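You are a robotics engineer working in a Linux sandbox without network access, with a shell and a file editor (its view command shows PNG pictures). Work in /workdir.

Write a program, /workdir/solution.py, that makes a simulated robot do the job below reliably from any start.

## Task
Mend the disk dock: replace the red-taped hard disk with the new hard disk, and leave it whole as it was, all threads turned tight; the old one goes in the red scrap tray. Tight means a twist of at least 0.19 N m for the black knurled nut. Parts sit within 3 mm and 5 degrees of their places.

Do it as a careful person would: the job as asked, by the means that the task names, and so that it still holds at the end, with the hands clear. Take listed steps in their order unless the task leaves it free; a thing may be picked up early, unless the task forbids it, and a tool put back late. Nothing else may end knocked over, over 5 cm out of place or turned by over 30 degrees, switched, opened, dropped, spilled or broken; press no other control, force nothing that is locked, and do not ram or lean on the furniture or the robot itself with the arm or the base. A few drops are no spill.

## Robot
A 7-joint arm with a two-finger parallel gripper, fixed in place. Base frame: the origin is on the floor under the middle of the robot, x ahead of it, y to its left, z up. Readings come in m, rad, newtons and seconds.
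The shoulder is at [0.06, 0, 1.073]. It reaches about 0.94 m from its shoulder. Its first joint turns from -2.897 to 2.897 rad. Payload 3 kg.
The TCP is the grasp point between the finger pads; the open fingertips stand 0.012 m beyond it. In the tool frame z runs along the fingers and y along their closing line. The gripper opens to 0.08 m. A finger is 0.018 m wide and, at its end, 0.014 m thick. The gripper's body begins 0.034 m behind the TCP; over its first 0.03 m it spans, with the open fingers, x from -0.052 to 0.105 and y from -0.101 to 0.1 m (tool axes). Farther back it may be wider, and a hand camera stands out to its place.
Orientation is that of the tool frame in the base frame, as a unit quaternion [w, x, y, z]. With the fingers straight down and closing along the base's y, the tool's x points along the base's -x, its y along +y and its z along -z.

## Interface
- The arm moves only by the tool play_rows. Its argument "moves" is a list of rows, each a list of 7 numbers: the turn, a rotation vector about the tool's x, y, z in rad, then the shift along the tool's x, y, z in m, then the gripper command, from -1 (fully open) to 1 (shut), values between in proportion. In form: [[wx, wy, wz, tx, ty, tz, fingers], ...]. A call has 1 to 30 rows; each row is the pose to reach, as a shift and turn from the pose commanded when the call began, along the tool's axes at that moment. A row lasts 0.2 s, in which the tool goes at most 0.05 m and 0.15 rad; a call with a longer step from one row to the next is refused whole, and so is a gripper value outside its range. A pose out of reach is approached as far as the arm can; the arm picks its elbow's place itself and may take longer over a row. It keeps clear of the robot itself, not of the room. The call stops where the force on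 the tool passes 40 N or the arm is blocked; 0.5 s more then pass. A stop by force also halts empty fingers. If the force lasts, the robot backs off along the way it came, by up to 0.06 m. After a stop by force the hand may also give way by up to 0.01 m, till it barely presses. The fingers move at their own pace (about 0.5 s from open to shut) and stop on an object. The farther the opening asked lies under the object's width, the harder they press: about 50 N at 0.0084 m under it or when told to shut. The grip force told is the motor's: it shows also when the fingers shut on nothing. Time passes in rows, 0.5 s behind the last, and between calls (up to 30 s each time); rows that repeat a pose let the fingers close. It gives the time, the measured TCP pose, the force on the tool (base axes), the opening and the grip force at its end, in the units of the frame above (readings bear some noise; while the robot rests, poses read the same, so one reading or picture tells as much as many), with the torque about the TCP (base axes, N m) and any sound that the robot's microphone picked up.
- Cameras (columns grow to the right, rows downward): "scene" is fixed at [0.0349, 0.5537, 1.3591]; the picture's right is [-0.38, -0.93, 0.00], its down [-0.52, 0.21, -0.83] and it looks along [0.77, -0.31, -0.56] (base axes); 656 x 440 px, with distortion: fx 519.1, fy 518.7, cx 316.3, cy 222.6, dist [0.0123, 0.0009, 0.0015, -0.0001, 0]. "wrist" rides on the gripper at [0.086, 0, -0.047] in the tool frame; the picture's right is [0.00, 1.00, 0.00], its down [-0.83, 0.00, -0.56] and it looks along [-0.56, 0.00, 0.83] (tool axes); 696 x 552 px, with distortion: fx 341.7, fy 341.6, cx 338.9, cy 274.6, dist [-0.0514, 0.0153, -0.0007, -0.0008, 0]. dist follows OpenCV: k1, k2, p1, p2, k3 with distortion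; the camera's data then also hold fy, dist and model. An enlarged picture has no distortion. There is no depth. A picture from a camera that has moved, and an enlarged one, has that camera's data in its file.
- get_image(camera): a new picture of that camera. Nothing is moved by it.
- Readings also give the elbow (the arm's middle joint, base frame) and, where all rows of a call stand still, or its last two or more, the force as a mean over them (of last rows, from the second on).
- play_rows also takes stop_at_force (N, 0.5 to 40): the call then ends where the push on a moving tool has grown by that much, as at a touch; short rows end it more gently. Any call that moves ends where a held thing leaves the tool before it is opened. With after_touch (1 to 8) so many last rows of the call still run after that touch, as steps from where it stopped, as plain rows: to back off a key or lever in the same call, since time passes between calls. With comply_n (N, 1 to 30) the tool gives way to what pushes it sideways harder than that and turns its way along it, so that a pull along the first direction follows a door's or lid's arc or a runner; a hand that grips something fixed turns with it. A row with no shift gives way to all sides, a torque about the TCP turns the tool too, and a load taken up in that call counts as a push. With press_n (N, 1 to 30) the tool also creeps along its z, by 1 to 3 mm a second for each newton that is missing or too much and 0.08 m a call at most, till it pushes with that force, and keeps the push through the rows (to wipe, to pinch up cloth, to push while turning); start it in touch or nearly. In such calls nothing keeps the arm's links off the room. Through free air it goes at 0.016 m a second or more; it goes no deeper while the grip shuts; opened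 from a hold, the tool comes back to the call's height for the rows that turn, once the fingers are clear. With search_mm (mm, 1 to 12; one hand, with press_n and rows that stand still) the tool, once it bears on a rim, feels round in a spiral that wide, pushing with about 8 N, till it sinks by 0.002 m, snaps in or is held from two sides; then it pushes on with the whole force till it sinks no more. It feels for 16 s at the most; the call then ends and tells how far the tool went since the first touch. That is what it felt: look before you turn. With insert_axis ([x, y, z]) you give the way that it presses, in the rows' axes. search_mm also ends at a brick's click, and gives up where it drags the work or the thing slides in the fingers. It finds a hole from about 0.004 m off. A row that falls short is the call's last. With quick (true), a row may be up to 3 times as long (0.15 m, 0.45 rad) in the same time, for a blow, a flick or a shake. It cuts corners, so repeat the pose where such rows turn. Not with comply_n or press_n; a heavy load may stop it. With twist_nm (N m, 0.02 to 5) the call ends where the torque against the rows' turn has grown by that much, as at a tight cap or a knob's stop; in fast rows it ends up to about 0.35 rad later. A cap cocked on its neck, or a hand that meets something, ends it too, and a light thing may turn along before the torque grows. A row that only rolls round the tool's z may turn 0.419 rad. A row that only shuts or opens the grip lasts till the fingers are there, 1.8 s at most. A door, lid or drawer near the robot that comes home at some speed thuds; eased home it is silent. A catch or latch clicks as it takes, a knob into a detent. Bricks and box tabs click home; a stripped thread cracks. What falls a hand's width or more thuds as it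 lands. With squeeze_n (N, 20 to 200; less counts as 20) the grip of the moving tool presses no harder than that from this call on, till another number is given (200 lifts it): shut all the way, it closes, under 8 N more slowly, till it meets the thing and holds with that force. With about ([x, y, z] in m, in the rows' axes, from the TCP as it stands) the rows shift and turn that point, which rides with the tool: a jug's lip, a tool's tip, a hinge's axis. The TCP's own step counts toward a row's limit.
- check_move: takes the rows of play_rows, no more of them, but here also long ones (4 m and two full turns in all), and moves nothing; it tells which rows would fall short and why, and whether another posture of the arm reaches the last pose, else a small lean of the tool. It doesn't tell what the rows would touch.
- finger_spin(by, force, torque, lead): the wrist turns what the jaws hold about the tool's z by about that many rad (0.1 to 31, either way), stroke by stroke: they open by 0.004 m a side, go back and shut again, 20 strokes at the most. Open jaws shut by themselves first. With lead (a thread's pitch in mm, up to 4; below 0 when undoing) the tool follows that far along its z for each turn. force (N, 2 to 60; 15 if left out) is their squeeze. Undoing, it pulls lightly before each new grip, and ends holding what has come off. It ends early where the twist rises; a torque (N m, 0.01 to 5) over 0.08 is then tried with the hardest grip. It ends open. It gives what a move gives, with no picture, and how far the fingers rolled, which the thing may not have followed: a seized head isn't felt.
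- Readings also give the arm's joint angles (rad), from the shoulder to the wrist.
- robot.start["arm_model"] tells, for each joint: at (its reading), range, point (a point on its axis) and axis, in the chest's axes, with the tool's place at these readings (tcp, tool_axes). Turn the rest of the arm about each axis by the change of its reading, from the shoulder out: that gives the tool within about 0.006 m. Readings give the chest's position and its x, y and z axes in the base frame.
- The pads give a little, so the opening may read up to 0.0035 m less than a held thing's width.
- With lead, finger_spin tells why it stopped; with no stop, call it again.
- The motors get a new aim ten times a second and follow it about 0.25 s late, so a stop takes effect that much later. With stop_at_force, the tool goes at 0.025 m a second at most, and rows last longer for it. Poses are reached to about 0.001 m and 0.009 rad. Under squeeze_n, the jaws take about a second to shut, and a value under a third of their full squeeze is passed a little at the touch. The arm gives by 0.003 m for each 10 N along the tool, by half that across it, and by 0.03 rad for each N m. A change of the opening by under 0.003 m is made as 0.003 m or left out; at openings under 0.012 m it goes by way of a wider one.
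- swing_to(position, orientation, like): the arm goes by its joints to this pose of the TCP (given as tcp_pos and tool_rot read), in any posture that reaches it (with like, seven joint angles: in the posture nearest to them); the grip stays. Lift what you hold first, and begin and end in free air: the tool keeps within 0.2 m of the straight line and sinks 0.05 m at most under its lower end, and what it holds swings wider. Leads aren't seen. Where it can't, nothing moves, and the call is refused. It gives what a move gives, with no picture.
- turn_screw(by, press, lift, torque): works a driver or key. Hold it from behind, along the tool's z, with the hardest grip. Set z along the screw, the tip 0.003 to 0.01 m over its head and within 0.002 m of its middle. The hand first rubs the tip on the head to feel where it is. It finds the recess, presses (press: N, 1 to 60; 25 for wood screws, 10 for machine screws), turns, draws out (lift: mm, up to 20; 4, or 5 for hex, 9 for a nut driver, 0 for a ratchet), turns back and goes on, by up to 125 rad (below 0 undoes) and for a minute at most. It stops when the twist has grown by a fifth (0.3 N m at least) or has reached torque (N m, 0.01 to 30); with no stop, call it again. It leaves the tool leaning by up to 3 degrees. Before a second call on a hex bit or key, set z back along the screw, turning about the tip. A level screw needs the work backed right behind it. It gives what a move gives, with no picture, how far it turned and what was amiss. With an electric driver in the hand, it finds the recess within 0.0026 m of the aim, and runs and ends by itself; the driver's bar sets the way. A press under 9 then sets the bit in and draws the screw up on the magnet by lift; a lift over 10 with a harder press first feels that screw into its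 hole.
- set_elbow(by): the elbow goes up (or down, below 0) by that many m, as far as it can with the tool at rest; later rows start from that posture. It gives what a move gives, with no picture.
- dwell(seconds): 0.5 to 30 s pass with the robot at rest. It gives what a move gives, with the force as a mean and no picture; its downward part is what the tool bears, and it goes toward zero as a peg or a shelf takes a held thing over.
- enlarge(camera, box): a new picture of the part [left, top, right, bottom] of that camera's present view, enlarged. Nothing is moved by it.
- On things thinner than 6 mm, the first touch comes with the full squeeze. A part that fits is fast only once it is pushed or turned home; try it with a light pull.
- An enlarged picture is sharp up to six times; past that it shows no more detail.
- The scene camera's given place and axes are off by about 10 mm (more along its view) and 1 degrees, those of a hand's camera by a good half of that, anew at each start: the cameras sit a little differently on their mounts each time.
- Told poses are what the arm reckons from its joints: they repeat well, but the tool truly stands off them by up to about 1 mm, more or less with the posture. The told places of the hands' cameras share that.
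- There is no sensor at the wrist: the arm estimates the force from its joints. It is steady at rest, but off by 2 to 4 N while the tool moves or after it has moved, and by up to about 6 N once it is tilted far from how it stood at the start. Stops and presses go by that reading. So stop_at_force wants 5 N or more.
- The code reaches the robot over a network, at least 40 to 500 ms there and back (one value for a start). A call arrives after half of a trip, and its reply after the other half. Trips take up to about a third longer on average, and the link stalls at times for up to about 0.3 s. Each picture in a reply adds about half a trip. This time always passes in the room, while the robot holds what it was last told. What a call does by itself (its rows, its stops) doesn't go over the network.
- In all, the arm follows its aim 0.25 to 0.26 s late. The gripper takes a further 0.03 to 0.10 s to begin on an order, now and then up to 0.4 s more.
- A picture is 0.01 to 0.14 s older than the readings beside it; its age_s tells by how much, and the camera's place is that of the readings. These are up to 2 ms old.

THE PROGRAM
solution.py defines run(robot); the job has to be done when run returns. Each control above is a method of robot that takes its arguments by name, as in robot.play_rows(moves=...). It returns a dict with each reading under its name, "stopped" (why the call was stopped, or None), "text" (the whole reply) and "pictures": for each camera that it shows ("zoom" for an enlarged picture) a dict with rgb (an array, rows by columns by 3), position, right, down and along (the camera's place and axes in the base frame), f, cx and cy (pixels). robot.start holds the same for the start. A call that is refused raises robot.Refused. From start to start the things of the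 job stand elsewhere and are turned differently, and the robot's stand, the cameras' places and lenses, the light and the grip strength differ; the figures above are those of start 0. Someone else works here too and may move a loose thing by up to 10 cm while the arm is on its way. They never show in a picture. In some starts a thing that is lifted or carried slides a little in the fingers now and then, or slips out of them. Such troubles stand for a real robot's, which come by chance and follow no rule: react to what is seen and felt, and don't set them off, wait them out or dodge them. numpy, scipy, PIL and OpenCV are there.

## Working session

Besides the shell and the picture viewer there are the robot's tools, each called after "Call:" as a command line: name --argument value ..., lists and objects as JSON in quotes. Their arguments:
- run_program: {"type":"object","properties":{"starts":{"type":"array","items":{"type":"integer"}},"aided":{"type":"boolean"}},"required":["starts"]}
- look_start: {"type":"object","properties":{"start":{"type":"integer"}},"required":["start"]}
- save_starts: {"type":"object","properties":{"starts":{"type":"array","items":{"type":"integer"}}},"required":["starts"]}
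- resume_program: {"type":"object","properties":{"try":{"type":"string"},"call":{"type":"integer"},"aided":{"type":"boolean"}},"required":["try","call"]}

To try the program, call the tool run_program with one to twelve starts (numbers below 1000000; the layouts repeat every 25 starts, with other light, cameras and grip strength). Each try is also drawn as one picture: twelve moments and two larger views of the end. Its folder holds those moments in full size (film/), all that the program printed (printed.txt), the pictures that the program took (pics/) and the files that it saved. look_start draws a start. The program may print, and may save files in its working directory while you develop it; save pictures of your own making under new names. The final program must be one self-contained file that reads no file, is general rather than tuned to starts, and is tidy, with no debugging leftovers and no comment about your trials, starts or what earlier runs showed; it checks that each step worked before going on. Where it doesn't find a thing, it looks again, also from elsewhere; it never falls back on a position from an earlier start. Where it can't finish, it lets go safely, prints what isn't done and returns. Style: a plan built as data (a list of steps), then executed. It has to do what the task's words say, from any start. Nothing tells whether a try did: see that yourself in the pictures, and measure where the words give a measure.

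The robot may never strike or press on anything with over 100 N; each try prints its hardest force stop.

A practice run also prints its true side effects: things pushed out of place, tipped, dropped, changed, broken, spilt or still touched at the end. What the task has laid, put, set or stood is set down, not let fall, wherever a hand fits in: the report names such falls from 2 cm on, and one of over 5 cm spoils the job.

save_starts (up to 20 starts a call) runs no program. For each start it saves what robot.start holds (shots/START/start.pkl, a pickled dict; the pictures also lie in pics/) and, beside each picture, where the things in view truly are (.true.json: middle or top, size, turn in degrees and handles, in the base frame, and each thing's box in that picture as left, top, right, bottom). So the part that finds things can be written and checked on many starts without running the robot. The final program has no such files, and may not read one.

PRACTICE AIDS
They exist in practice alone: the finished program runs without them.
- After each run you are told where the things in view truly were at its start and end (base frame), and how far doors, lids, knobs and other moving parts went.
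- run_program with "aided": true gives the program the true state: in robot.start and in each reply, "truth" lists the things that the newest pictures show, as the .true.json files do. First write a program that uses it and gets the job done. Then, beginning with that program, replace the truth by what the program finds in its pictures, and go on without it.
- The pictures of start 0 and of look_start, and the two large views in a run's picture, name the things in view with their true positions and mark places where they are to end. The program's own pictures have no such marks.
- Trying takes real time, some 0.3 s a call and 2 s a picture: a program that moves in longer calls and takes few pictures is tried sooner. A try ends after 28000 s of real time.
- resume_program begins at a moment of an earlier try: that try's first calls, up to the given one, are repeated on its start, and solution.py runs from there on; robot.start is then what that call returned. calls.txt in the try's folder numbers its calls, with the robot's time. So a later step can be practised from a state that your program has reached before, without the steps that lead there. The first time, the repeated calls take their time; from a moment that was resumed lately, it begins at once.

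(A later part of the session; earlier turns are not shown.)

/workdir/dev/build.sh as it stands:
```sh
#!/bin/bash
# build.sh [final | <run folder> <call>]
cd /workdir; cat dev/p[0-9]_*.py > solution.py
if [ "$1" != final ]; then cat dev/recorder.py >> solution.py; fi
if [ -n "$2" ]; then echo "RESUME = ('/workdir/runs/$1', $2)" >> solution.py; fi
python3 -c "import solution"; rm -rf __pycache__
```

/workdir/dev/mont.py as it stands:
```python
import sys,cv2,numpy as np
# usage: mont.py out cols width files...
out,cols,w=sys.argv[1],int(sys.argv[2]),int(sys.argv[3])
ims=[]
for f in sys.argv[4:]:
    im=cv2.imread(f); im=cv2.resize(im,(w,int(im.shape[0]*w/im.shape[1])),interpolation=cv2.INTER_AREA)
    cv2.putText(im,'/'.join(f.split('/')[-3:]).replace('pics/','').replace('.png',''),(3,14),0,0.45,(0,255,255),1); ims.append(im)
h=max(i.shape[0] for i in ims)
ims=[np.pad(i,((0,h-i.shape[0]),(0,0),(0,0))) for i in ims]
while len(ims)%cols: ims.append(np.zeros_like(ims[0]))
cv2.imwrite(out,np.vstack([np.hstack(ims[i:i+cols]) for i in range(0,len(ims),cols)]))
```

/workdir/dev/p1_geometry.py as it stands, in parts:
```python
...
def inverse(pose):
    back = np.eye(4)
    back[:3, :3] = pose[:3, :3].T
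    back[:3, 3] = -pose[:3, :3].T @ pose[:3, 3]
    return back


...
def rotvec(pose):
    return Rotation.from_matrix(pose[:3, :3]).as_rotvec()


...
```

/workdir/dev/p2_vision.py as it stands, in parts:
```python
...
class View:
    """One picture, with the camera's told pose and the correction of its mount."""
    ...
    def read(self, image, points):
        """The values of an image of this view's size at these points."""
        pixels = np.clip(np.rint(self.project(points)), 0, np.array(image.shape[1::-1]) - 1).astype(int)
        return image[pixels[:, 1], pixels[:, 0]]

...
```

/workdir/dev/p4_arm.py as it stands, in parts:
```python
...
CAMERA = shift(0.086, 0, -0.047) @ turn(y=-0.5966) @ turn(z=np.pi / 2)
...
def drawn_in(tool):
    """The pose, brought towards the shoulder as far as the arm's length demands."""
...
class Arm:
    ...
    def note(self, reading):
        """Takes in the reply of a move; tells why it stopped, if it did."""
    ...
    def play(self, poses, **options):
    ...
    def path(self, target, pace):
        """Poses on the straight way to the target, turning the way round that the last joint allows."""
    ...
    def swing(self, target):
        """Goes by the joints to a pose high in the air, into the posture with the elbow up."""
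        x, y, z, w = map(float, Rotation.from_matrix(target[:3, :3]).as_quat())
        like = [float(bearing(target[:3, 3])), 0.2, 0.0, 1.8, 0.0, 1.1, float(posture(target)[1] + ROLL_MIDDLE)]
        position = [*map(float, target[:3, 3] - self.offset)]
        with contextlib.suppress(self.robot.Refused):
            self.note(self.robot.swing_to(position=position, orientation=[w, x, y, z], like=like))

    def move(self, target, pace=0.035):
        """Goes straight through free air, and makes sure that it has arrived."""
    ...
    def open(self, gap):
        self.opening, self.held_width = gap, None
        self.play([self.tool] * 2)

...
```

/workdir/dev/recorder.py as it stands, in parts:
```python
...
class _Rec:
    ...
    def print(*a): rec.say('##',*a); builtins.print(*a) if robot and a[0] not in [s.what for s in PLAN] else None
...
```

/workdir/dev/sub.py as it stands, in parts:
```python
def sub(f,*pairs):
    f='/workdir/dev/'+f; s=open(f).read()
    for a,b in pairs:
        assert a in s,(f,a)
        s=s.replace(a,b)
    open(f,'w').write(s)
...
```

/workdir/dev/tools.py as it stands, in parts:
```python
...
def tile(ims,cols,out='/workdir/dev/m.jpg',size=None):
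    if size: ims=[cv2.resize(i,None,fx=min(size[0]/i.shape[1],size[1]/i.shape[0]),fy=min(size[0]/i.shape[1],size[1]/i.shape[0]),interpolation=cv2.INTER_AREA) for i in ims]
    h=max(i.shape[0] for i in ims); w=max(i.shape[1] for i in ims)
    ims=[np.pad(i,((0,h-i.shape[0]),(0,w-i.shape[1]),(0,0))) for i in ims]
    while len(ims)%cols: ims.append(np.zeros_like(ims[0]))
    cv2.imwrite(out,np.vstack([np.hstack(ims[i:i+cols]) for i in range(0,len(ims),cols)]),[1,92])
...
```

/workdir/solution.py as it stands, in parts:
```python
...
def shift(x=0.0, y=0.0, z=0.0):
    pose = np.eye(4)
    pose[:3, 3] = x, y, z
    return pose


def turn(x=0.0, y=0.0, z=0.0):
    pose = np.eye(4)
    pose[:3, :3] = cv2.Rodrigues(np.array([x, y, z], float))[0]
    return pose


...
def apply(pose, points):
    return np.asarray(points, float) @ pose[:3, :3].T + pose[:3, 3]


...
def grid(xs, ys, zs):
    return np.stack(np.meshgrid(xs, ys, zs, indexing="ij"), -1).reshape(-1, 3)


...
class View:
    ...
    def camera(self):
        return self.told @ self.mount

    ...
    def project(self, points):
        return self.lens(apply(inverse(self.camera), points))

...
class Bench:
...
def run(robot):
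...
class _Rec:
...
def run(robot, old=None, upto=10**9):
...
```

View /workdir/dev/m.jpg

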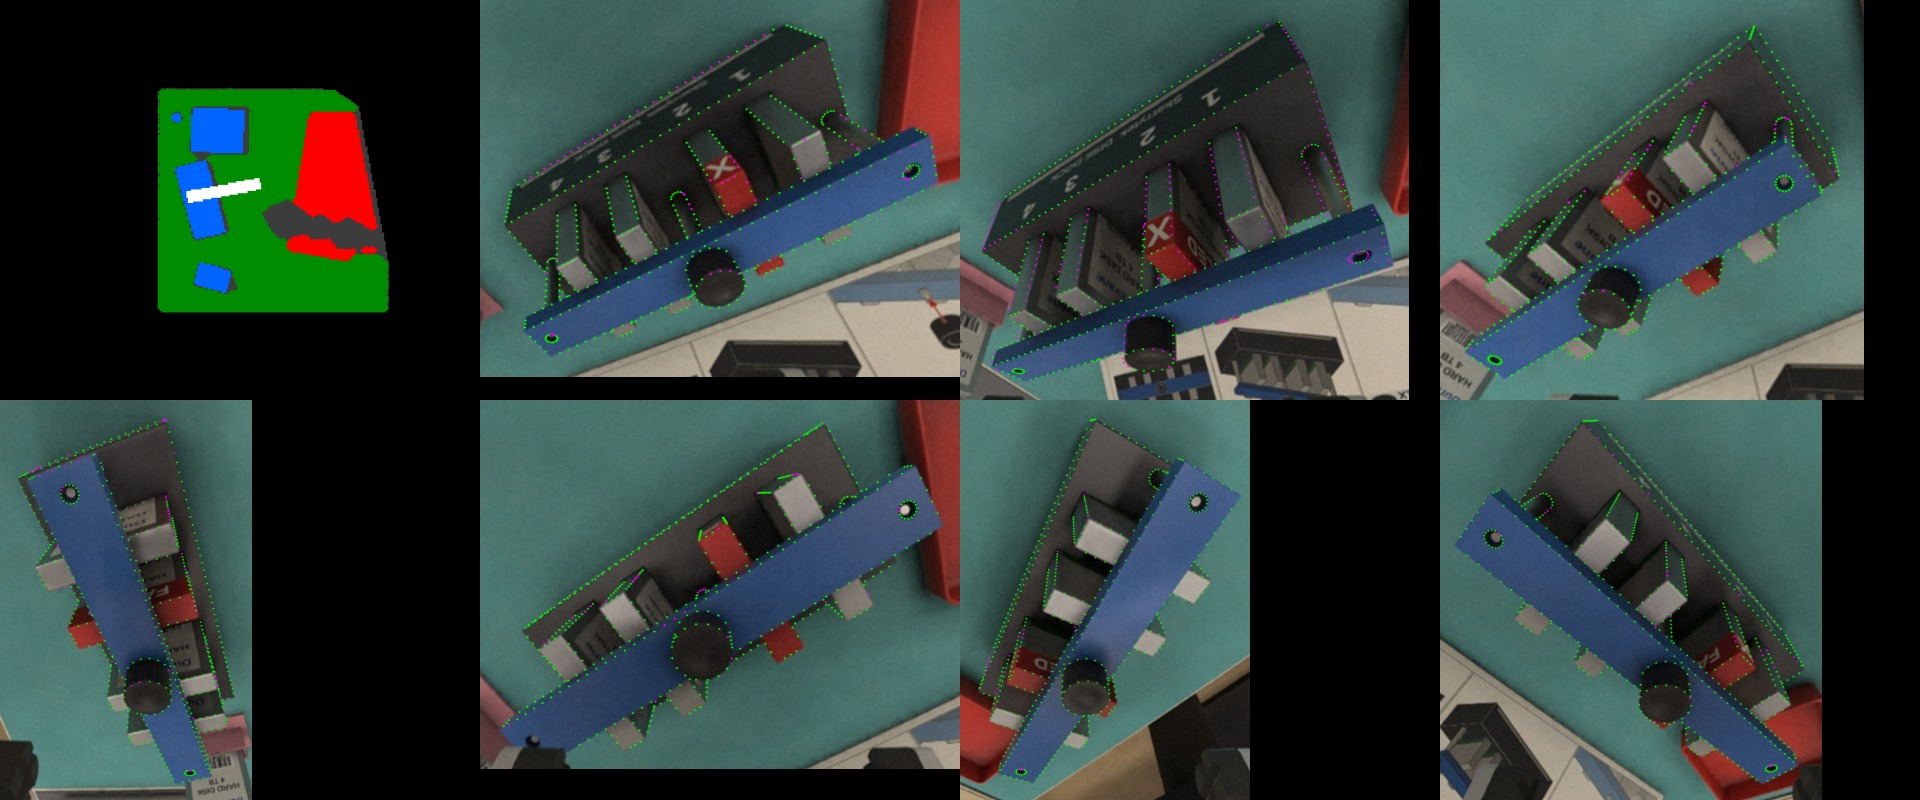

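```bash
cd /workdir && cat > /tmp/a.py <<'E'
exec(open('/workdir/dev/tools.py').read())
L=pickle.load(open('/workdir/runs/014_start21/rec.pkl','rb'))
last=None
for i,(n,k,r) in enumerate(L):
    if 'tcp_pos' in r: last=r; 
    if n=='get_image':
        p=r['pictures']['wrist']; p=dict(p,rgb=np.zeros((9,9,3))); v=View(p); t=v.told@inverse(CAMERA)
        w,x,y,z=last['tool_rot']; R=np.eye(4); R[:3,:3]=Rotation.from_quat([x,y,z,w]).as_matrix()
        pr(i,p.get('age_s'),np.round((t[:3,3]-last['tcp_pos'])*1000,2),np.round(rotvec(inverse(R)@t)*1000,1),last['joint angles'])
pr(L[3][2].keys(), L[3][2].get('pictures',{}).get('wrist',{}).keys())
for s in (8,12):
    L=pickle.load(open(f'/workdir/runs/014_start{s}/rec.pkl','rb'))
    for n,k,r in L[:5]:
        if 'tcp_pos' in r: pr(n,r['joint angles'],r['elbow'],r['tool_rot'])
pr(L[2][2]['text']); pr(L[3][2]['text'])
pr(L[0][2]['arm_model'])
for s in range(25):
    r=pickle.load(open(f'/workdir/shots/{s}/start.pkl','rb')); pr(s,r['tcp_pos'],r['joint angles'])
E
python3 /tmp/a.py
```

```text
3 0.106 [1.33 1.24 0.28] [-0.5 -1.8 -0.5] [1.319, 0.18, -0.045, 1.751, 0.007, 1.41, -0.002]
5 0.077 [1.75 0.97 0.18] [ 2.2 -1.1 -1.9] [1.147, 0.311, 0.003, 1.881, 0.002, 0.955, -0.112]
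7 0.09 [0.96 0.82 0.44] [ 0.2 -1.5 -2.4] [1.232, 0.251, 0.047, 2.218, -0.042, 0.374, 0.049]
9 0.088 [ 1.69  1.27 -0.16] [-0.2 -0.4 -0.9] [1.314, 0.319, 0.101, 1.876, -0.038, 0.949, 0.178]
11 0.103 [ 1.68  1.24 -0.03] [-0.5 -2.5 -1.4] [1.419, 0.469, -0.119, 1.737, 0.072, 0.939, 1.309]
13 0.098 [1.53 1.13 0.28] [ 0.4 -1.6  1. ] [1.227, 0.717, 0.07, 1.272, -0.038, 1.452, 0.035]
16 0.102 [1.16 0.76 0.18] [-1.2  1.   0. ] [0.846, 0.613, 0.506, 1.59, -0.333, 1.028, -2.414]
18 0.079 [1.27 0.82 0.26] [ 0.9  0.6 -1. ] [0.944, 0.49, 0.337, 1.737, -0.188, 0.946, -1.3]
dict_keys(['stopped', 'text', 'taken', 'truth', 'pictures']) dict_keys(['position', 'right', 'down', 'along', 'f', 'cx', 'cy', 'fy', 'dist', 'model', 'age_s'])
start [1.049, -0.642, 0.871, 2.246, 0.487, 1.37, 1.703] [-0.0682, -0.0959, 1.3579] [0.0, 0.0, 1.0, 0.0]
play_rows [0.033, -1.433, 1.011, 2.093, 1.114, 2.026, 0.511] [-0.2488, 0.06, 1.16] [-0.012, -0.214, 0.976, -0.029]
set_elbow [0.035, -1.435, 1.011, 2.093, 1.114, 2.025, 0.515] [-0.249, 0.0589, 1.1599] [-0.011, -0.212, 0.977, -0.029]
play_rows [-0.122, -1.456, 1.028, 2.037, 1.152, 2.065, 0.257] [-0.238, 0.1082, 1.152] [-0.021, -0.292, 0.955, -0.037]
start [0.969, -0.766, 0.85, 2.306, 0.555, 1.426, 1.566] [-0.0929, -0.1131, 1.3381] [0.0, 0.0, 1.0, 0.001]
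play_rows [-0.124, -1.471, 1.011, 2.035, 1.161, 2.075, 0.38] [-0.2389, 0.1082, 1.148] [-0.014, -0.234, 0.972, -0.032]
set_elbow [-0.124, -1.471, 1.011, 2.037, 1.161, 2.073, 0.38] [-0.2389, 0.1071, 1.1478] [-0.014, -0.233, 0.972, -0.032]
play_rows [-0.126, -1.47, 1.011, 2.035, 1.161, 2.073, 0.38] [-0.2388, 0.1079, 1.1481] [-0.014, -0.233, 0.972, -0.032]
time_s: 3.7
tcp_pos: [-0.0269, 0.4644, 1.1276]
tool_rot: [-0.014, -0.234, 0.972, -0.032]
ft_force: [0.7, -1.0, -0.2]
wrist_torque: [0.15, 0.14, -0.08]
finger_gap: 0.0799
grasp_force: 0.0
joint angles: [-0.124, -1.471, 1.011, 2.035, 1.161, 2.075, 0.38]
elbow: [-0.2389, 0.1082, 1.148]
out of reach, approached as far as the arm can: row 5 (row 5: the arm would meet the robot's body; short by 0.019 m and 0.07 rad)
joints allow a turn about the tool's z of: [0.0, 0.0]
chest position: [0.0, -0.0001, 1.073]
chest axes: [[1.0, -0.0001, 0.0], [0.0001, 1.0, 0.0], [0.0, 0.0, 1.0]]
time_s: 4.7
tcp_pos: [-0.0268, 0.4644, 1.1276]
tool_rot: [-0.014, -0.233, 0.972, -0.032]
ft_force: [0.5, -1.1, 0.0]
wrist_torque: [0.15, 0.11, -0.06]
finger_gap: 0.0799
grasp_force: 0.1
joint angles: [-0.124, -1.471, 1.011, 2.037, 1.161, 2.073, 0.38]
elbow: [-0.2389, 0.1071, 1.1478]
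out of reach, approached as far as the arm can: row 1
chest position: [0.0, -0.0001, 1.073]
chest axes: [[1.0, 0.0, 0.0], [0.0, 1.0, 0.0], [0.0, 0.0, 1.0]]
{'at': [0.96813, -0.76655, 0.84963, 2.30523, 0.55414, 1.42628, 1.56556], 'range': [[-2.86234, 2.86234], [-1.72788, 1.72788], [-2.86234, 2.86234], [0.10472, 3.03687], [-2.86234, 2.86234], [-0.57596, 3.12414], [-3.64774, 2.07694]], 'point': [[0.06, 0.0, 0.0], [0.06, 0.0, 0.0], [-0.0643, -0.1806, 0.2276], [-0.0931, -0.1131, 0.2654], [-0.1348, 0.2771, 0.28], [-0.1348, 0.2771, 0.28], [-0.1344, 0.3653, 0.1731]], 'axis': [[0.0, 0.0, 1.0], [-0.8238, 0.5669, 0.0], [-0.3933, -0.5715, 0.7203], [-0.8506, -0.0714, -0.521], [0.0044, 0.9898, -0.1427], [-1.0, 0.0044, -0.0002], [0.0002, 0.0013, -1.0]], 'slides': [False, False, False, False, False, False, False], 'tcp': [-0.1344, 0.3654, 0.0731], 'tool_axes': [[-1.0, -0.0008, -0.0002], [-0.0008, 1.0, 0.0013], [0.0002, 0.0013, -1.0]]}
0 [0.3662, 0.1786, 1.0908] [0.52, -0.627, 0.007, 2.613, 0.003, 1.155, 0.524]
1 [0.0558, 0.5139, 1.1297] [1.031, -0.162, 0.518, 2.075, 0.086, 1.208, 1.513]
2 [0.0053, 0.4079, 1.1223] [0.984, -0.567, 0.614, 2.386, 0.333, 1.25, 1.412]
3 [0.5324, 0.1526, 1.1281] [0.307, -0.192, 0.005, 2.138, 0.002, 1.196, 0.311]
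4 [0.3398, 0.2694, 1.1089] [1.059, -0.541, -0.258, 2.487, -0.143, 1.182, 0.894]
5 [0.4117, 0.2458, 1.074] [0.599, -0.36, 0.012, 2.445, 0.005, 1.056, 0.606]
6 [0.1782, 0.4407, 1.1187] [1.297, -0.309, 0.012, 2.279, 0.003, 1.171, 1.306]
7 [0.1443, 0.5111, 1.112] [1.351, -0.117, 0.054, 2.098, 0.007, 1.161, 1.401]
8 [-0.17, 0.3735, 1.1459] [1.049, -0.642, 0.871, 2.246, 0.487, 1.37, 1.703]
9 [0.0924, 0.4187, 1.079] [1.255, -0.403, 0.22, 2.459, 0.098, 1.08, 1.414]
10 [0.1631, 0.5113, 1.0811] [1.368, -0.084, 0.003, 2.142, 0.0, 1.084, 1.372]
11 [0.419, 0.3004, 1.0944] [0.667, -0.255, 0.028, 2.29, 0.007, 1.108, 0.691]
12 [-0.1347, 0.3654, 1.1462] [0.969, -0.766, 0.85, 2.306, 0.555, 1.426, 1.566]
13 [0.1472, 0.369, 1.0845] [1.328, -0.534, 0.009, 2.562, 0.005, 1.115, 1.335]
14 [0.3371, 0.3395, 1.1184] [0.859, -0.365, 0.026, 2.332, 0.01, 1.175, 0.878]
15 [0.3794, 0.412, 1.0627] [0.902, -0.07, 0.009, 2.173, 0.0, 1.037, 0.911]
16 [0.4056, 0.1697, 1.1393] [0.398, -0.546, 0.051, 2.428, 0.026, 1.26, 0.431]
17 [0.1423, 0.4628, 1.1213] [1.37, -0.267, 0.023, 2.232, 0.007, 1.176, 1.389]
18 [0.1892, 0.505, 1.0794] [1.306, -0.084, 0.014, 2.145, 0.002, 1.08, 1.319]
19 [0.3516, 0.4356, 1.0856] [0.977, -0.08, 0.003, 2.124, 0.0, 1.098, 0.981]
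20 [0.4012, 0.2503, 1.1114] [0.618, -0.41, 0.012, 2.389, 0.005, 1.161, 0.628]
21 [-0.1422, 0.5169, 1.048] [2.016, 0.044, -0.073, 2.077, 0.003, 1.018, 1.941]
22 [0.3721, 0.031, 1.0786] [0.333, -0.785, -0.209, 2.733, -0.159, 1.189, 0.243]
23 [0.3646, 0.3199, 1.0765] [0.778, -0.321, 0.03, 2.403, 0.01, 1.061, 0.801]
24 [0.1886, 0.3467, 1.0839] [1.211, -0.565, 0.003, 2.587, 0.002, 1.121, 1.215]
```

```bash
cd /workdir; for r in 011_start5 012_start14 014_start11 014_start16 014_start18 014_start10; do echo == $r; dev/lg $r 9 150 | grep -v -e '^run:' -e '^cpu' -e CRASH; done
```

```text
== 011_start5
    self.arm.move(drawn_in(over))
    ~~~~~~~~~~~~~^^^^^^^^^^^^^^^^
  File "solution.py", line 678, in move
    stopped = self.play(poses[:20])
  File "solution.py", line 659, in play
    raise Trouble("it slipped out of the fingers")
<run_path>.Trouble: it slipped out of the fingers

== 012_start14
   spot nut True [1.0] [0.4566 0.6269 0.7484] y-90.2 t0.0
190 p1} t 378.6 [0.4558, 0.6255, 0.7824] F [0.1, -0.4, -0.2] g 0.0399 q7 -0.419   
   spot nut True [0.96] [0.4567 0.6263 0.7484] y-90.2 t0.0
192 p6, sf: 8} t 380.6 [0.4555, 0.6244, 0.7537] F [0.8, -0.9, -0.3] g 0.0399 q7 -0.403   
193 p3, squeeze_n: 200} t 382.0 [0.4555, 0.6244, 0.7536] F [0.8, -0.9, -0.3] g 0.0242 q7 -0.403   
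194 p5} t 383.6 [0.456, 0.6246, 0.9183] F [-0.1, -1.7, -0.9] g 0.0 q7 -0.428 STOP 5: the held thing left the tool; the commanded pose is now the measu
== 014_start11
      TRUE black knurled nut [0.423, 0.637, 0.881] 176.0 0
40 finger {by: -31, lead: -1.0, force: 25, torque: 1.0} t 218.0 [0.4236, 0.6368, 0.8936] F [-1.3, -0.7, -1.7] g 0.0245 q7 -3.293 STOP it has come off 
      TRUE black knurled nut [0.424, 0.637, 0.887] 175.0 1
41 p3, squeeze_n: 200} t 219.3 [0.4236, 0.6368, 0.8936] F [-1.2, -0.6, -1.8] g 0.0241 q7 -3.293   
42 p1} t 220.2 [0.4234, 0.6365, 0.9188] F [-0.4, -0.9, 1.6] g 0.0241 q7 -3.302   
43 p20} t 223.6 [0.2819, 0.7053, 0.9205] F [0.5, -1.7, 1.1] g 0.0 q7 -1.297 STOP 15: the held thing left the tool; the commanded pose is now the measu
== 014_start16
42 finger {by: -31, lead: -1.0, force: 25, torque: 1.0} t 243.6 [0.5547, 0.3642, 0.8934] F [1.7, 0.6, 0.2] g 0.0244 q7 -3.403 STOP it has come off its
      TRUE black knurled nut [0.555, 0.363, 0.887] 168.0 1
43 p3, squeeze_n: 200} t 245.2 [0.5546, 0.3642, 0.8933] F [1.7, 0.6, 0.2] g 0.0241 q7 -3.403   
44 p1} t 246.4 [0.5546, 0.3637, 0.9189] F [0.9, 0.6, 1.3] g 0.0241 q7 -3.428   
45 p20} t 251.4 [0.503, 0.1637, 0.9183] F [2.4, 1.2, 0.0] g 0.0241 q7 -1.3   
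46 p8} t 253.8 [0.4856, 0.0987, 0.9183] F [0.1, 0.2, 0.8] g 0.0 q7 -0.606 STOP 8: the held thing left the tool; the commanded pose is now the measured
== 014_start18
38 finger {by: -31, lead: -1.0, force: 25, torque: 1.0} t 213.9 [0.4392, 0.6045, 0.8903] F [0.8, -0.6, 0.1] g 0.0244 q7 -3.414 STOP it has come off it
      TRUE black knurled nut [0.439, 0.605, 0.886] 3.0 0
39 p3, squeeze_n: 200} t 215.2 [0.4392, 0.6045, 0.8903] F [0.9, -0.6, 0.0] g 0.0241 q7 -3.414   
40 p1} t 216.0 [0.4394, 0.6048, 0.9192] F [0.4, 0.5, -0.8] g 0.0241 q7 -3.428   
41 p20} t 220.6 [0.2914, 0.5737, 0.9185] F [-0.5, -0.2, 0.5] g 0.0241 q7 -0.646   
42 p7} t 222.7 [0.2395, 0.5648, 0.919] F [0.3, 0.4, 1.4] g 0.0 q7 0.349 STOP 7: the held thing left the tool; the commanded pose is now the measured o
== 014_start10
   spot dock True [0.88] [0.2822 0.6430 0.7398] y-24.1 t0.0
66 p1} t 257.7 [0.2808, 0.6426, 0.8938] F [1.0, 0.5, -0.5] g 0.0442 q7 -1.248   
   spot dock True [0.95] [0.2820 0.6430 0.7398] y-24.1 t0.0
68 p6, sf: 8} t 260.2 [0.2814, 0.6425, 0.8682] F [0.4, -0.3, 0.1] g 0.0442 q7 -1.236   
69 p3, squeeze_n: 200} t 261.7 [0.2812, 0.6423, 0.8676] F [1.0, 0.2, 0.4] g 0.0279 q7 -1.236   
70 p6, sf: 12} t 263.8 [0.2816, 0.6418, 0.8857] F [0.4, -1.3, 0.1] g 0.0051 q7 -1.244 STOP 6: the held thing left the tool; the commanded pose is now 
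```

```bash
cd /workdir
python3 - <<'E'
import sys; sys.path.insert(0,'/workdir/dev')
from sub import *
sub('/workdir/dev/p4_arm.py',
('''        with contextlib.suppress(self.robot.Refused):
            self.note(self.robot.swing_to(position=position, orientation=[w, x, y, z], like=like))
''','''        for _ in range(2):
            try:
                self.note(self.robot.swing_to(position=position, orientation=[w, x, y, z], like=like))
                return
            except self.robot.Refused:
                self.move(drawn_in(shift(*(target[:3, 3] - self.tool[:3, 3])) @ self.tool))
'''),
('self.play(poses[:20])','self.play(poses[:20] + poses[:20][-1:])'))
E
cat dev/sub.py; dev/build.sh; echo "PLAN = PLAN[:1]" >> solution.py
grep -n -B8 "side " runs/014_start13/log.txt | cut -c1-120; ls runs/014_start13/pics | tr '\n' ' ' | cut -c1-900
```

```text
def sub(f,*pairs):
    f='/workdir/dev/'+f; s=open(f).read()
    for a,b in pairs:
        assert a in s,(f,a)
        s=s.replace(a,b)
    open(f,'w').write(s)
def between(f,a,b,new):
    f='/workdir/dev/'+f; s=open(f).read(); i=s.index(a); j=s.index(b,i) if b else len(s)
    open(f,'w').write(s[:i]+new+s[j:])
162-   intray 0.93
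163-   intray 0.25
164-   intray 0.3
165-## push the new disk home in the free slot
166-105 play_r {moves: 15} t 338.3 [0.5735, 0.5272, 0.9184] F [-0.4, 0.2, -0.3] g 0.0801 q7 -1.349   
167-106 get_image 
168-107 play_r {moves: 12} t 342.4 [0.4904, 0.5286, 0.919] F [0.9, -1.2, -0.6] g 0.0801 q7 0.199   
169-108 get_image 
170:   side 1
000_scene.json 000_scene.png 000_wrist.json 000_wrist.png 003_wrist.json 003_wrist.png 006_wrist.json 006_wrist.png 008_wrist.json 008_wrist.png 011_wrist.json 011_wrist.png 013_wrist.json 013_wrist.png 016_wrist.json 016_wrist.png 020_wrist.json 020_wrist.png 022_wrist.json 022_wrist.png 025_wrist.json 025_wrist.png 027_wrist.json 027_wrist.png 031_wrist.json 031_wrist.png 033_wrist.json 033_wrist.png 036_wrist.json 036_wrist.png 038_wrist.json 038_wrist.png 040_wrist.json 040_wrist.png 053_wrist.json 053_wrist.png 058_wrist.json 058_wrist.png 061_wrist.json 061_wrist.png 064_wrist.json 064_wrist.png 067_wrist.json 067_wrist.png 069_wrist.json 069_wrist.png 071_wrist.json 071_wrist.png 073_wrist.json 073_wrist.png 076_wrist.json 076_wrist.png 083_wrist.json 083_wrist.png 089_wrist.json 089_wrist.png 093_wrist.json 093_wrist.png 095_wrist.json 095_wrist.png 097_wrist.json 097_wrist.png 1Traceback (most recent call last):
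  File "<stdin>", line 3, in <module>
  File "/workdir/dev/sub.py", line 2, in sub
    f='/workdir/dev/'+f; s=open(f).read()
                           ~~~~^^^
FileNotFoundError: [Errno 2] No such file or directory: '/workdir/dev//workdir/dev/p4_arm.py'
```

```bash
cd /workdir && python3 - <<'E'
import sys; sys.path.insert(0,'/workdir/dev')
from sub import *
if 'contextlib.suppress' in open('/workdir/dev/p4_arm.py').read():
  sub('p4_arm.py',
('''        with contextlib.suppress(self.robot.Refused):
            self.note(self.robot.swing_to(position=position, orientation=[w, x, y, z], like=like))
''','''        for _ in range(2):
            try:
                self.note(self.robot.swing_to(position=position, orientation=[w, x, y, z], like=like))
                return
            except self.robot.Refused:
                self.move(drawn_in(shift(*(target[:3, 3] - self.tool[:3, 3])) @ self.tool))
'''),
('self.play(poses[:20])','self.play(poses[:20] + poses[:20][-1:])'))
E
dev/build.sh; echo "PLAN = PLAN[:1]" >> solution.py
cat > /tmp/a.py <<'E'
exec(open('/workdir/dev/tools.py').read())
ims=[]
for name,upto in (('014_start13',109),('014_start19',125)):
    rec=run(None,'/workdir/runs/'+name,3)
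    o=Bench._o; V=[]
    def bs(views,disk,things):
        r=o[4](views,disk,things); V.append((views,disk,r)); return r
    Bench._o=o[:4]+(bs,)+o[5:]
    rec=run(None,'/workdir/runs/'+name,upto); Bench._o=o
    views,disk,r=V[0]
    if r<0: disk=disk@turn(z=np.pi)
    for v in views:
        side=np.sign(apply(inverse(disk),v.camera[:3,3])[0])
        P=grid([side*0.0075],np.linspace(-.04,.04,240)*side,np.linspace(.055,-.055,330)).reshape(240,330,3).transpose(1,0,2)
        ims.append(cv2.remap(v.rgb[:,:,::-1],v.project(apply(disk,P.reshape(-1,3))).reshape(330,240,2).astype(np.float32),None,cv2.INTER_CUBIC))
for name in ('014_start13','014_start19','014_start7','014_start17'):
    L=open(f'/workdir/runs/{name}/log.txt').read().split('\n'); i=[k for k,l in enumerate(L) if 'intray' in l][0]
    n=[int(l.split()[0]) for l in L[:i] if 'get_image' in l][-1]
    rec=_Rec(None,'/workdir/runs/'+name); ims.append(cv2.imread(rec.old[n][2]['pictures']['wrist']['file'])[110:440,220:460])
tile(ims,8)
E
python3 /tmp/a.py
```

```text
(no output)
```

View /workdir/dev/m.jpg

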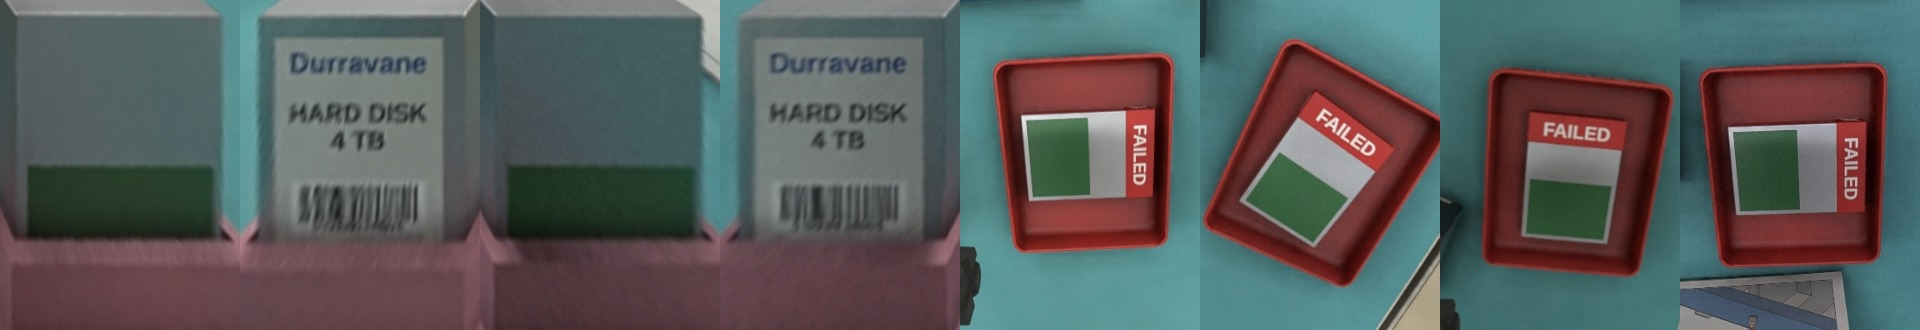

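Call:
run_program --starts '[8,12,21]' --aided true

```text
start 8: the program ran to its end; ended at 12 s after 11 calls; force stops 0; side effects: none; picture: runs/015_start8/film.png
truly, at the start (base frame, m): disk dock middle [0.209, 0.671, 0.807], turned 34.0 degrees; blue hold-down bar middle [0.209, 0.671, 0.861], turned 34.0 degrees; hard disk middle [0.154, 0.635, 0.804], turned 34.0 degrees; hard disk middle [0.439, 0.699, 0.796], turned -36.0 degrees; hard disk middle [0.232, 0.687, 0.804], turned 34.0 degrees; hard disk middle [0.263, 0.708, 0.804], turned 34.0 degrees; black knurled nut middle [0.209, 0.671, 0.876], turned 34.0 degrees; red-taped hard disk middle [0.185, 0.656, 0.804], turned 34.0 degrees; red scrap tray top [-0.013, 0.676, 0.744], turned 0.0 degrees
truly, at the end (base frame, m): disk dock middle [0.209, 0.671, 0.807], turned 34.0 degrees; blue hold-down bar middle [0.209, 0.671, 0.861], turned 34.0 degrees; hard disk middle [0.154, 0.635, 0.804], turned 34.0 degrees; hard disk middle [0.439, 0.699, 0.796], turned -36.0 degrees; hard disk middle [0.232, 0.687, 0.804], turned 34.0 degrees; hard disk middle [0.263, 0.708, 0.804], turned 34.0 degrees; black knurled nut middle [0.209, 0.671, 0.876], turned 34.0 degrees; red-taped hard disk middle [0.185, 0.656, 0.804], turned 34.0 degrees; red scrap tray top [-0.013, 0.676, 0.744], turned 0.0 degrees; red scrap tray middle [-0.013, 0.676, 0.755], turned 0.0 degrees
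CRASH Trouble('the arm does not reach where it should')

start 12: the program ran to its end; ended at 12 s after 11 calls; force stops 0; side effects: none; picture: runs/015_start12/film.png
truly, at the start (base frame, m): disk dock middle [0.197, 0.747, 0.807], turned 32.0 degrees; blue hold-down bar middle [0.197, 0.747, 0.861], turned 32.0 degrees; hard disk middle [0.142, 0.711, 0.804], turned 32.0 degrees; hard disk middle [0.432, 0.795, 0.796], turned -31.0 degrees; hard disk middle [0.221, 0.762, 0.804], turned 32.0 degrees; hard disk middle [0.253, 0.782, 0.804], turned 32.0 degrees; black knurled nut middle [0.197, 0.747, 0.876], turned 32.0 degrees; red-taped hard disk middle [0.174, 0.732, 0.804], turned 32.0 degrees; red scrap tray top [-0.013, 0.726, 0.744], turned 0.0 degrees
truly, at the end (base frame, m): disk dock middle [0.197, 0.747, 0.807], turned 32.0 degrees; blue hold-down bar middle [0.197, 0.747, 0.861], turned 32.0 degrees; hard disk middle [0.142, 0.711, 0.804], turned 32.0 degrees; hard disk middle [0.432, 0.795, 0.796], turned -31.0 degrees; hard disk middle [0.221, 0.762, 0.804], turned 32.0 degrees; hard disk middle [0.253, 0.782, 0.804], turned 32.0 degrees; black knurled nut middle [0.197, 0.747, 0.876], turned 32.0 degrees; red-taped hard disk middle [0.174, 0.732, 0.804], turned 32.0 degrees; red scrap tray top [-0.013, 0.726, 0.744], turned 0.0 degrees
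CRASH Trouble('the arm does not reach where it should')

start 21: the program ran to its end; ended at 27 s after 18 calls; force stops 0; side effects: none; picture: runs/015_start21/film.png
truly, at the start (base frame, m): disk dock middle [0.257, 0.636, 0.807], turned 16.0 degrees; blue hold-down bar middle [0.257, 0.636, 0.861], turned 16.0 degrees; hard disk middle [0.193, 0.618, 0.804], turned 16.0 degrees; hard disk middle [0.474, 0.703, 0.796], turned 16.0 degrees; hard disk middle [0.283, 0.644, 0.804], turned 16.0 degrees; hard disk middle [0.32, 0.654, 0.804], turned 16.0 degrees; black knurled nut middle [0.257, 0.636, 0.876], turned 16.0 degrees; red-taped hard disk middle [0.23, 0.628, 0.804], turned 16.0 degrees; red scrap tray top [0.037, 0.626, 0.744], turned 0.0 degrees; white keycap middle [-0.18, 0.566, 0.746], turned 0.0 degrees; red keycap middle [-0.23, 0.566, 0.746], turned 0.0 degrees; orange keycap middle [-0.18, 0.621, 0.746], turned 0.0 degrees; green keycap middle [-0.23, 0.621, 0.746], turned 0.0 degrees; blue keycap middle [-0.28, 0.566, 0.746], turned 0.0 degrees; yellow keycap middle [-0.28, 0.621, 0.746], turned 0.0 degrees; black volume knob middle [-0.2, 0.716, 0.748], turned 0.0 degrees
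truly, at the end (base frame, m): disk dock middle [0.257, 0.636, 0.807], turned 16.0 degrees; blue hold-down bar middle [0.257, 0.636, 0.861], turned 16.0 degrees; hard disk middle [0.193, 0.618, 0.804], turned 16.0 degrees; hard disk middle [0.474, 0.703, 0.796], turned 16.0 degrees; hard disk middle [0.283, 0.644, 0.804], turned 16.0 degrees; hard disk middle [0.32, 0.654, 0.804], turned 16.0 degrees; black knurled nut middle [0.257, 0.636, 0.876], turned 16.0 degrees; red-taped hard disk middle [0.23, 0.628, 0.804], turned 16.0 degrees; disk holder middle [0.474, 0.703, 0.756], turned 16.0 degrees; red scrap tray middle [0.037, 0.626, 0.755], turned 0.0 degrees; leaflet middle [0.179, 0.911, 0.873], turned 12.0 degrees
```

```bash
cd /workdir; cat > /tmp/a.py <<'E'
import pickle
for s in (8,12):
    L=pickle.load(open(f'/workdir/runs/015_start{s}/rec.pkl','rb'))
    for n,k,r in L[:4]:
        if 'tcp_pos' in r: print(n,r['tcp_pos'],r['joint angles'],r['elbow'],[l for l in r['text'].split('\n') if 'reach' in l or 'elbow ' in l])
        else: print(n,r)
E
python3 /tmp/a.py; grep mount runs/015_start21/log.txt; ls runs/015_start8/film
```

```text
start [-0.17, 0.3735, 1.1459] [1.049, -0.642, 0.871, 2.246, 0.487, 1.37, 1.703] [-0.0682, -0.0959, 1.3579] []
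swing_to {'refused': 'it found no way there; nothing moved', 'pictures': {}}
play_rows [-0.0172, 0.4689, 1.1212] [-0.124, -1.529, 0.998, 2.093, 1.222, 2.037, 0.829] [-0.243, 0.108, 1.131] ["out of reach, approached as far as the arm can: row 6 (row 6: the arm would meet the robot's body; short by 0.021 m and 0.0 rad)"]
set_elbow [-0.0177, 0.4686, 1.1214] [-0.124, -1.529, 0.998, 2.093, 1.222, 2.037, 0.831] [-0.2432, 0.1068, 1.1311] ['out of reach, approached as far as the arm can: row 1']
start [-0.1347, 0.3654, 1.1462] [0.969, -0.766, 0.85, 2.306, 0.555, 1.426, 1.566] [-0.0929, -0.1131, 1.3381] []
swing_to {'refused': 'it found no way there; nothing moved', 'pictures': {}}
play_rows [-0.0207, 0.4704, 1.1262] [-0.124, -1.518, 0.995, 2.077, 1.216, 2.039, 0.838] [-0.242, 0.1068, 1.135] ["out of reach, approached as far as the arm can: row 5 (row 5: the arm would meet the robot's body; short by 0.011 m and 0.0 rad)"]
set_elbow [-0.0209, 0.4701, 1.1262] [-0.122, -1.518, 0.993, 2.077, 1.216, 2.037, 0.84] [-0.242, 0.1071, 1.134] ['out of reach, approached as far as the arm can: row 1']
   mount [-2.5 -0.8 -7.4] [-6.9 -7.1  0.2] [0.2583 0.6369 0.7402] y15.7 t0.0 0.93
00_0s.png
01_0s.png
02_6s.png
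03_6s.png
04_6s.png
05_6s.png
06_11s.png
07_11s.png
08_11s.png
09_11s.png
10_12s.png
11_12s.png
```

View /workdir/runs/015_start8/film.png

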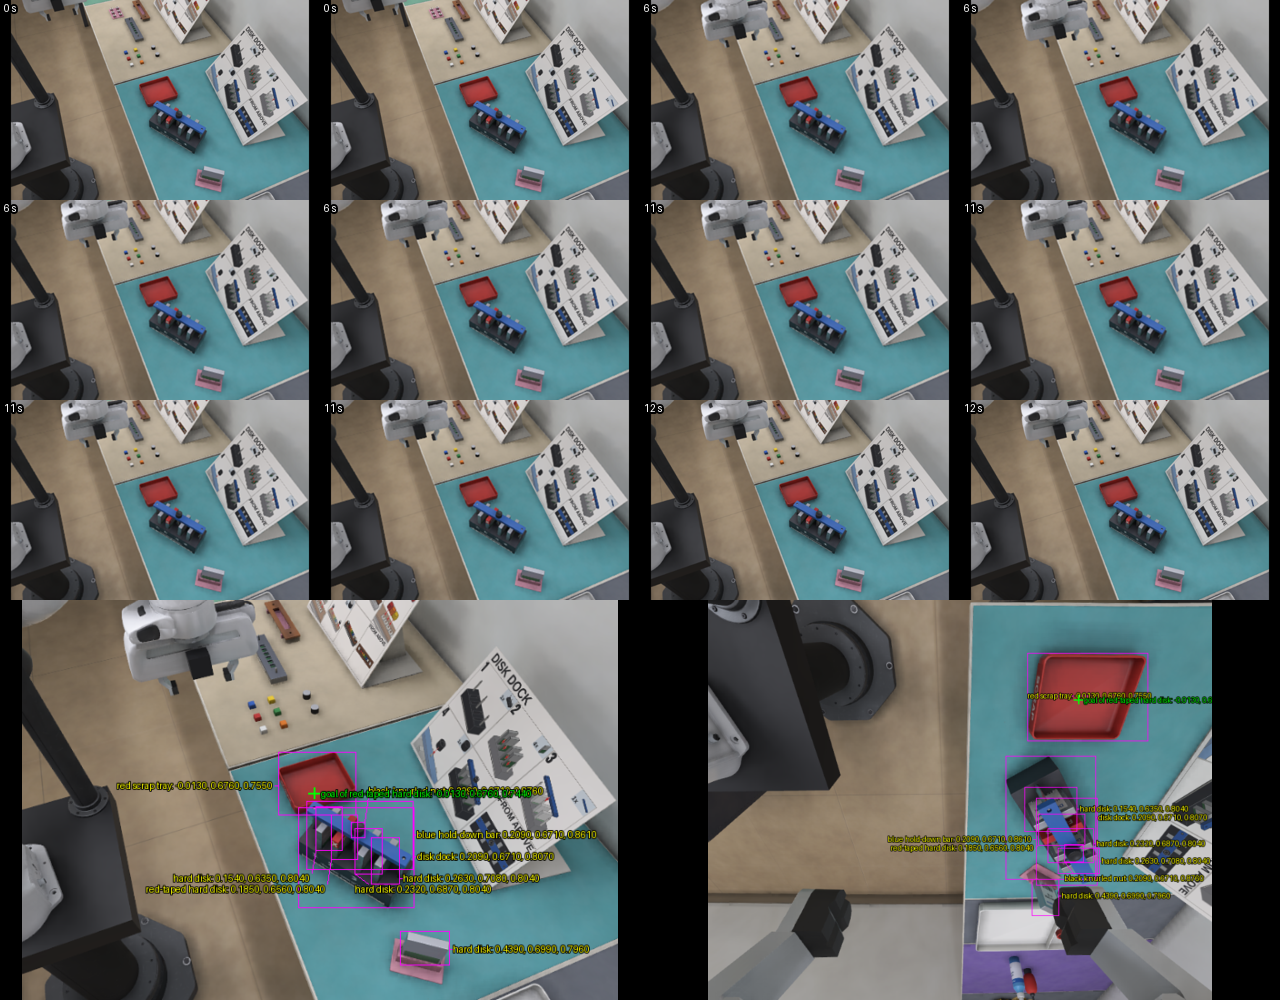

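```bash
cd /workdir && cat > /tmp/a.py <<'E'
import pickle,json,glob,numpy as np
for s in range(25):
    r=pickle.load(open(f'/workdir/shots/{s}/start.pkl','rb')); c=np.array(r['pictures']['scene']['position'])
    T=[t for f in glob.glob(f'/workdir/shots/{s}/**/*.true.json',recursive=True) for t in (lambda j: j if isinstance(j,list) else j.get('things'))(json.load(open(f))) if t['name']=='disk dock'][0]
    b=lambda p: round(float(np.degrees(np.arctan2(p[1],p[0]-.06))))
    d=T.get('centre',T.get('middle'))
    print(s,np.round(c,2),'cam brg',b(c),'r %.2f'%np.hypot(c[0]-.06,c[1]),'tcp brg',b(r['tcp_pos']),'dock brg',b(d),'q3',r['joint angles'][2])
E
python3 /tmp/a.py; python3 dev/mont.py dev/m.jpg 3 620 runs/015_start8/film/00_0s.png runs/015_start12/film/11*.png runs/015_start8/pics/000_wrist.png runs/015_start12/pics/000_wrist.png runs/015_start8/pics/000_scene.png runs/015_start12/pics/000_scene.png
```

```text
0 [0.03 0.55 1.36] cam brg 93 r 0.55 tcp brg 30 dock brg 23 q3 0.007
1 [1.11 0.3  1.49] cam brg 16 r 1.10 tcp brg 90 dock brg 76 q3 0.518
2 [0.74 0.24 1.45] cam brg 19 r 0.73 tcp brg 98 dock brg 72 q3 0.614
3 [ 0.69 -0.32  1.35] cam brg -27 r 0.71 tcp brg 18 dock brg 35 q3 0.005
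4 [-0.09  0.71  1.38] cam brg 102 r 0.73 tcp brg 44 dock brg 39 q3 -0.258
5 [-0.27  0.28  1.59] cam brg 139 r 0.43 tcp brg 35 dock brg 74 q3 0.012
6 [0.78 0.18 1.35] cam brg 14 r 0.74 tcp brg 75 dock brg 71 q3 0.012
7 [-0.44  0.45  1.39] cam brg 138 r 0.67 tcp brg 81 dock brg 80 q3 0.054
8 [0.64 0.41 1.67] cam brg 35 r 0.71 tcp brg 122 dock brg 77 q3 0.871
9 [ 0.35 -0.31  1.44] cam brg -47 r 0.42 tcp brg 86 dock brg 32 q3 0.22
10 [ 0.27 -0.31  1.6 ] cam brg -56 r 0.37 tcp brg 79 dock brg 71 q3 0.003
11 [1.01 0.29 1.46] cam brg 17 r 1.00 tcp brg 40 dock brg 60 q3 0.028
12 [0.64 0.04 1.39] cam brg 4 r 0.58 tcp brg 118 dock brg 80 q3 0.85
13 [-0.91  0.08  1.74] cam brg 175 r 0.97 tcp brg 77 dock brg 68 q3 0.009
14 [-0.42  0.28  1.47] cam brg 150 r 0.55 tcp brg 51 dock brg 78 q3 0.026
15 [0.73 0.44 1.55] cam brg 33 r 0.80 tcp brg 52 dock brg 73 q3 0.009
16 [0.37 0.86 1.55] cam brg 71 r 0.92 tcp brg 26 dock brg 36 q3 0.051
17 [0.71 0.33 1.53] cam brg 27 r 0.72 tcp brg 80 dock brg 71 q3 0.023
18 [0.48 0.07 1.51] cam brg 9 r 0.43 tcp brg 76 dock brg 58 q3 0.014
19 [ 0.29 -0.25  1.62] cam brg -48 r 0.34 tcp brg 56 dock brg 8 q3 0.003
20 [1.03 0.01 1.63] cam brg 0 r 0.97 tcp brg 36 dock brg 78 q3 0.012
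21 [0.71 0.47 1.52] cam brg 36 r 0.80 tcp brg 111 dock brg 73 q3 -0.073
22 [ 0.65 -0.39  1.34] cam brg -33 r 0.71 tcp brg 6 dock brg 35 q3 -0.209
23 [ 0.49 -0.08  1.47] cam brg -11 r 0.44 tcp brg 46 dock brg 59 q3 0.03
24 [0.71 0.37 1.49] cam brg 30 r 0.75 tcp brg 70 dock brg 77 q3 0.003
```

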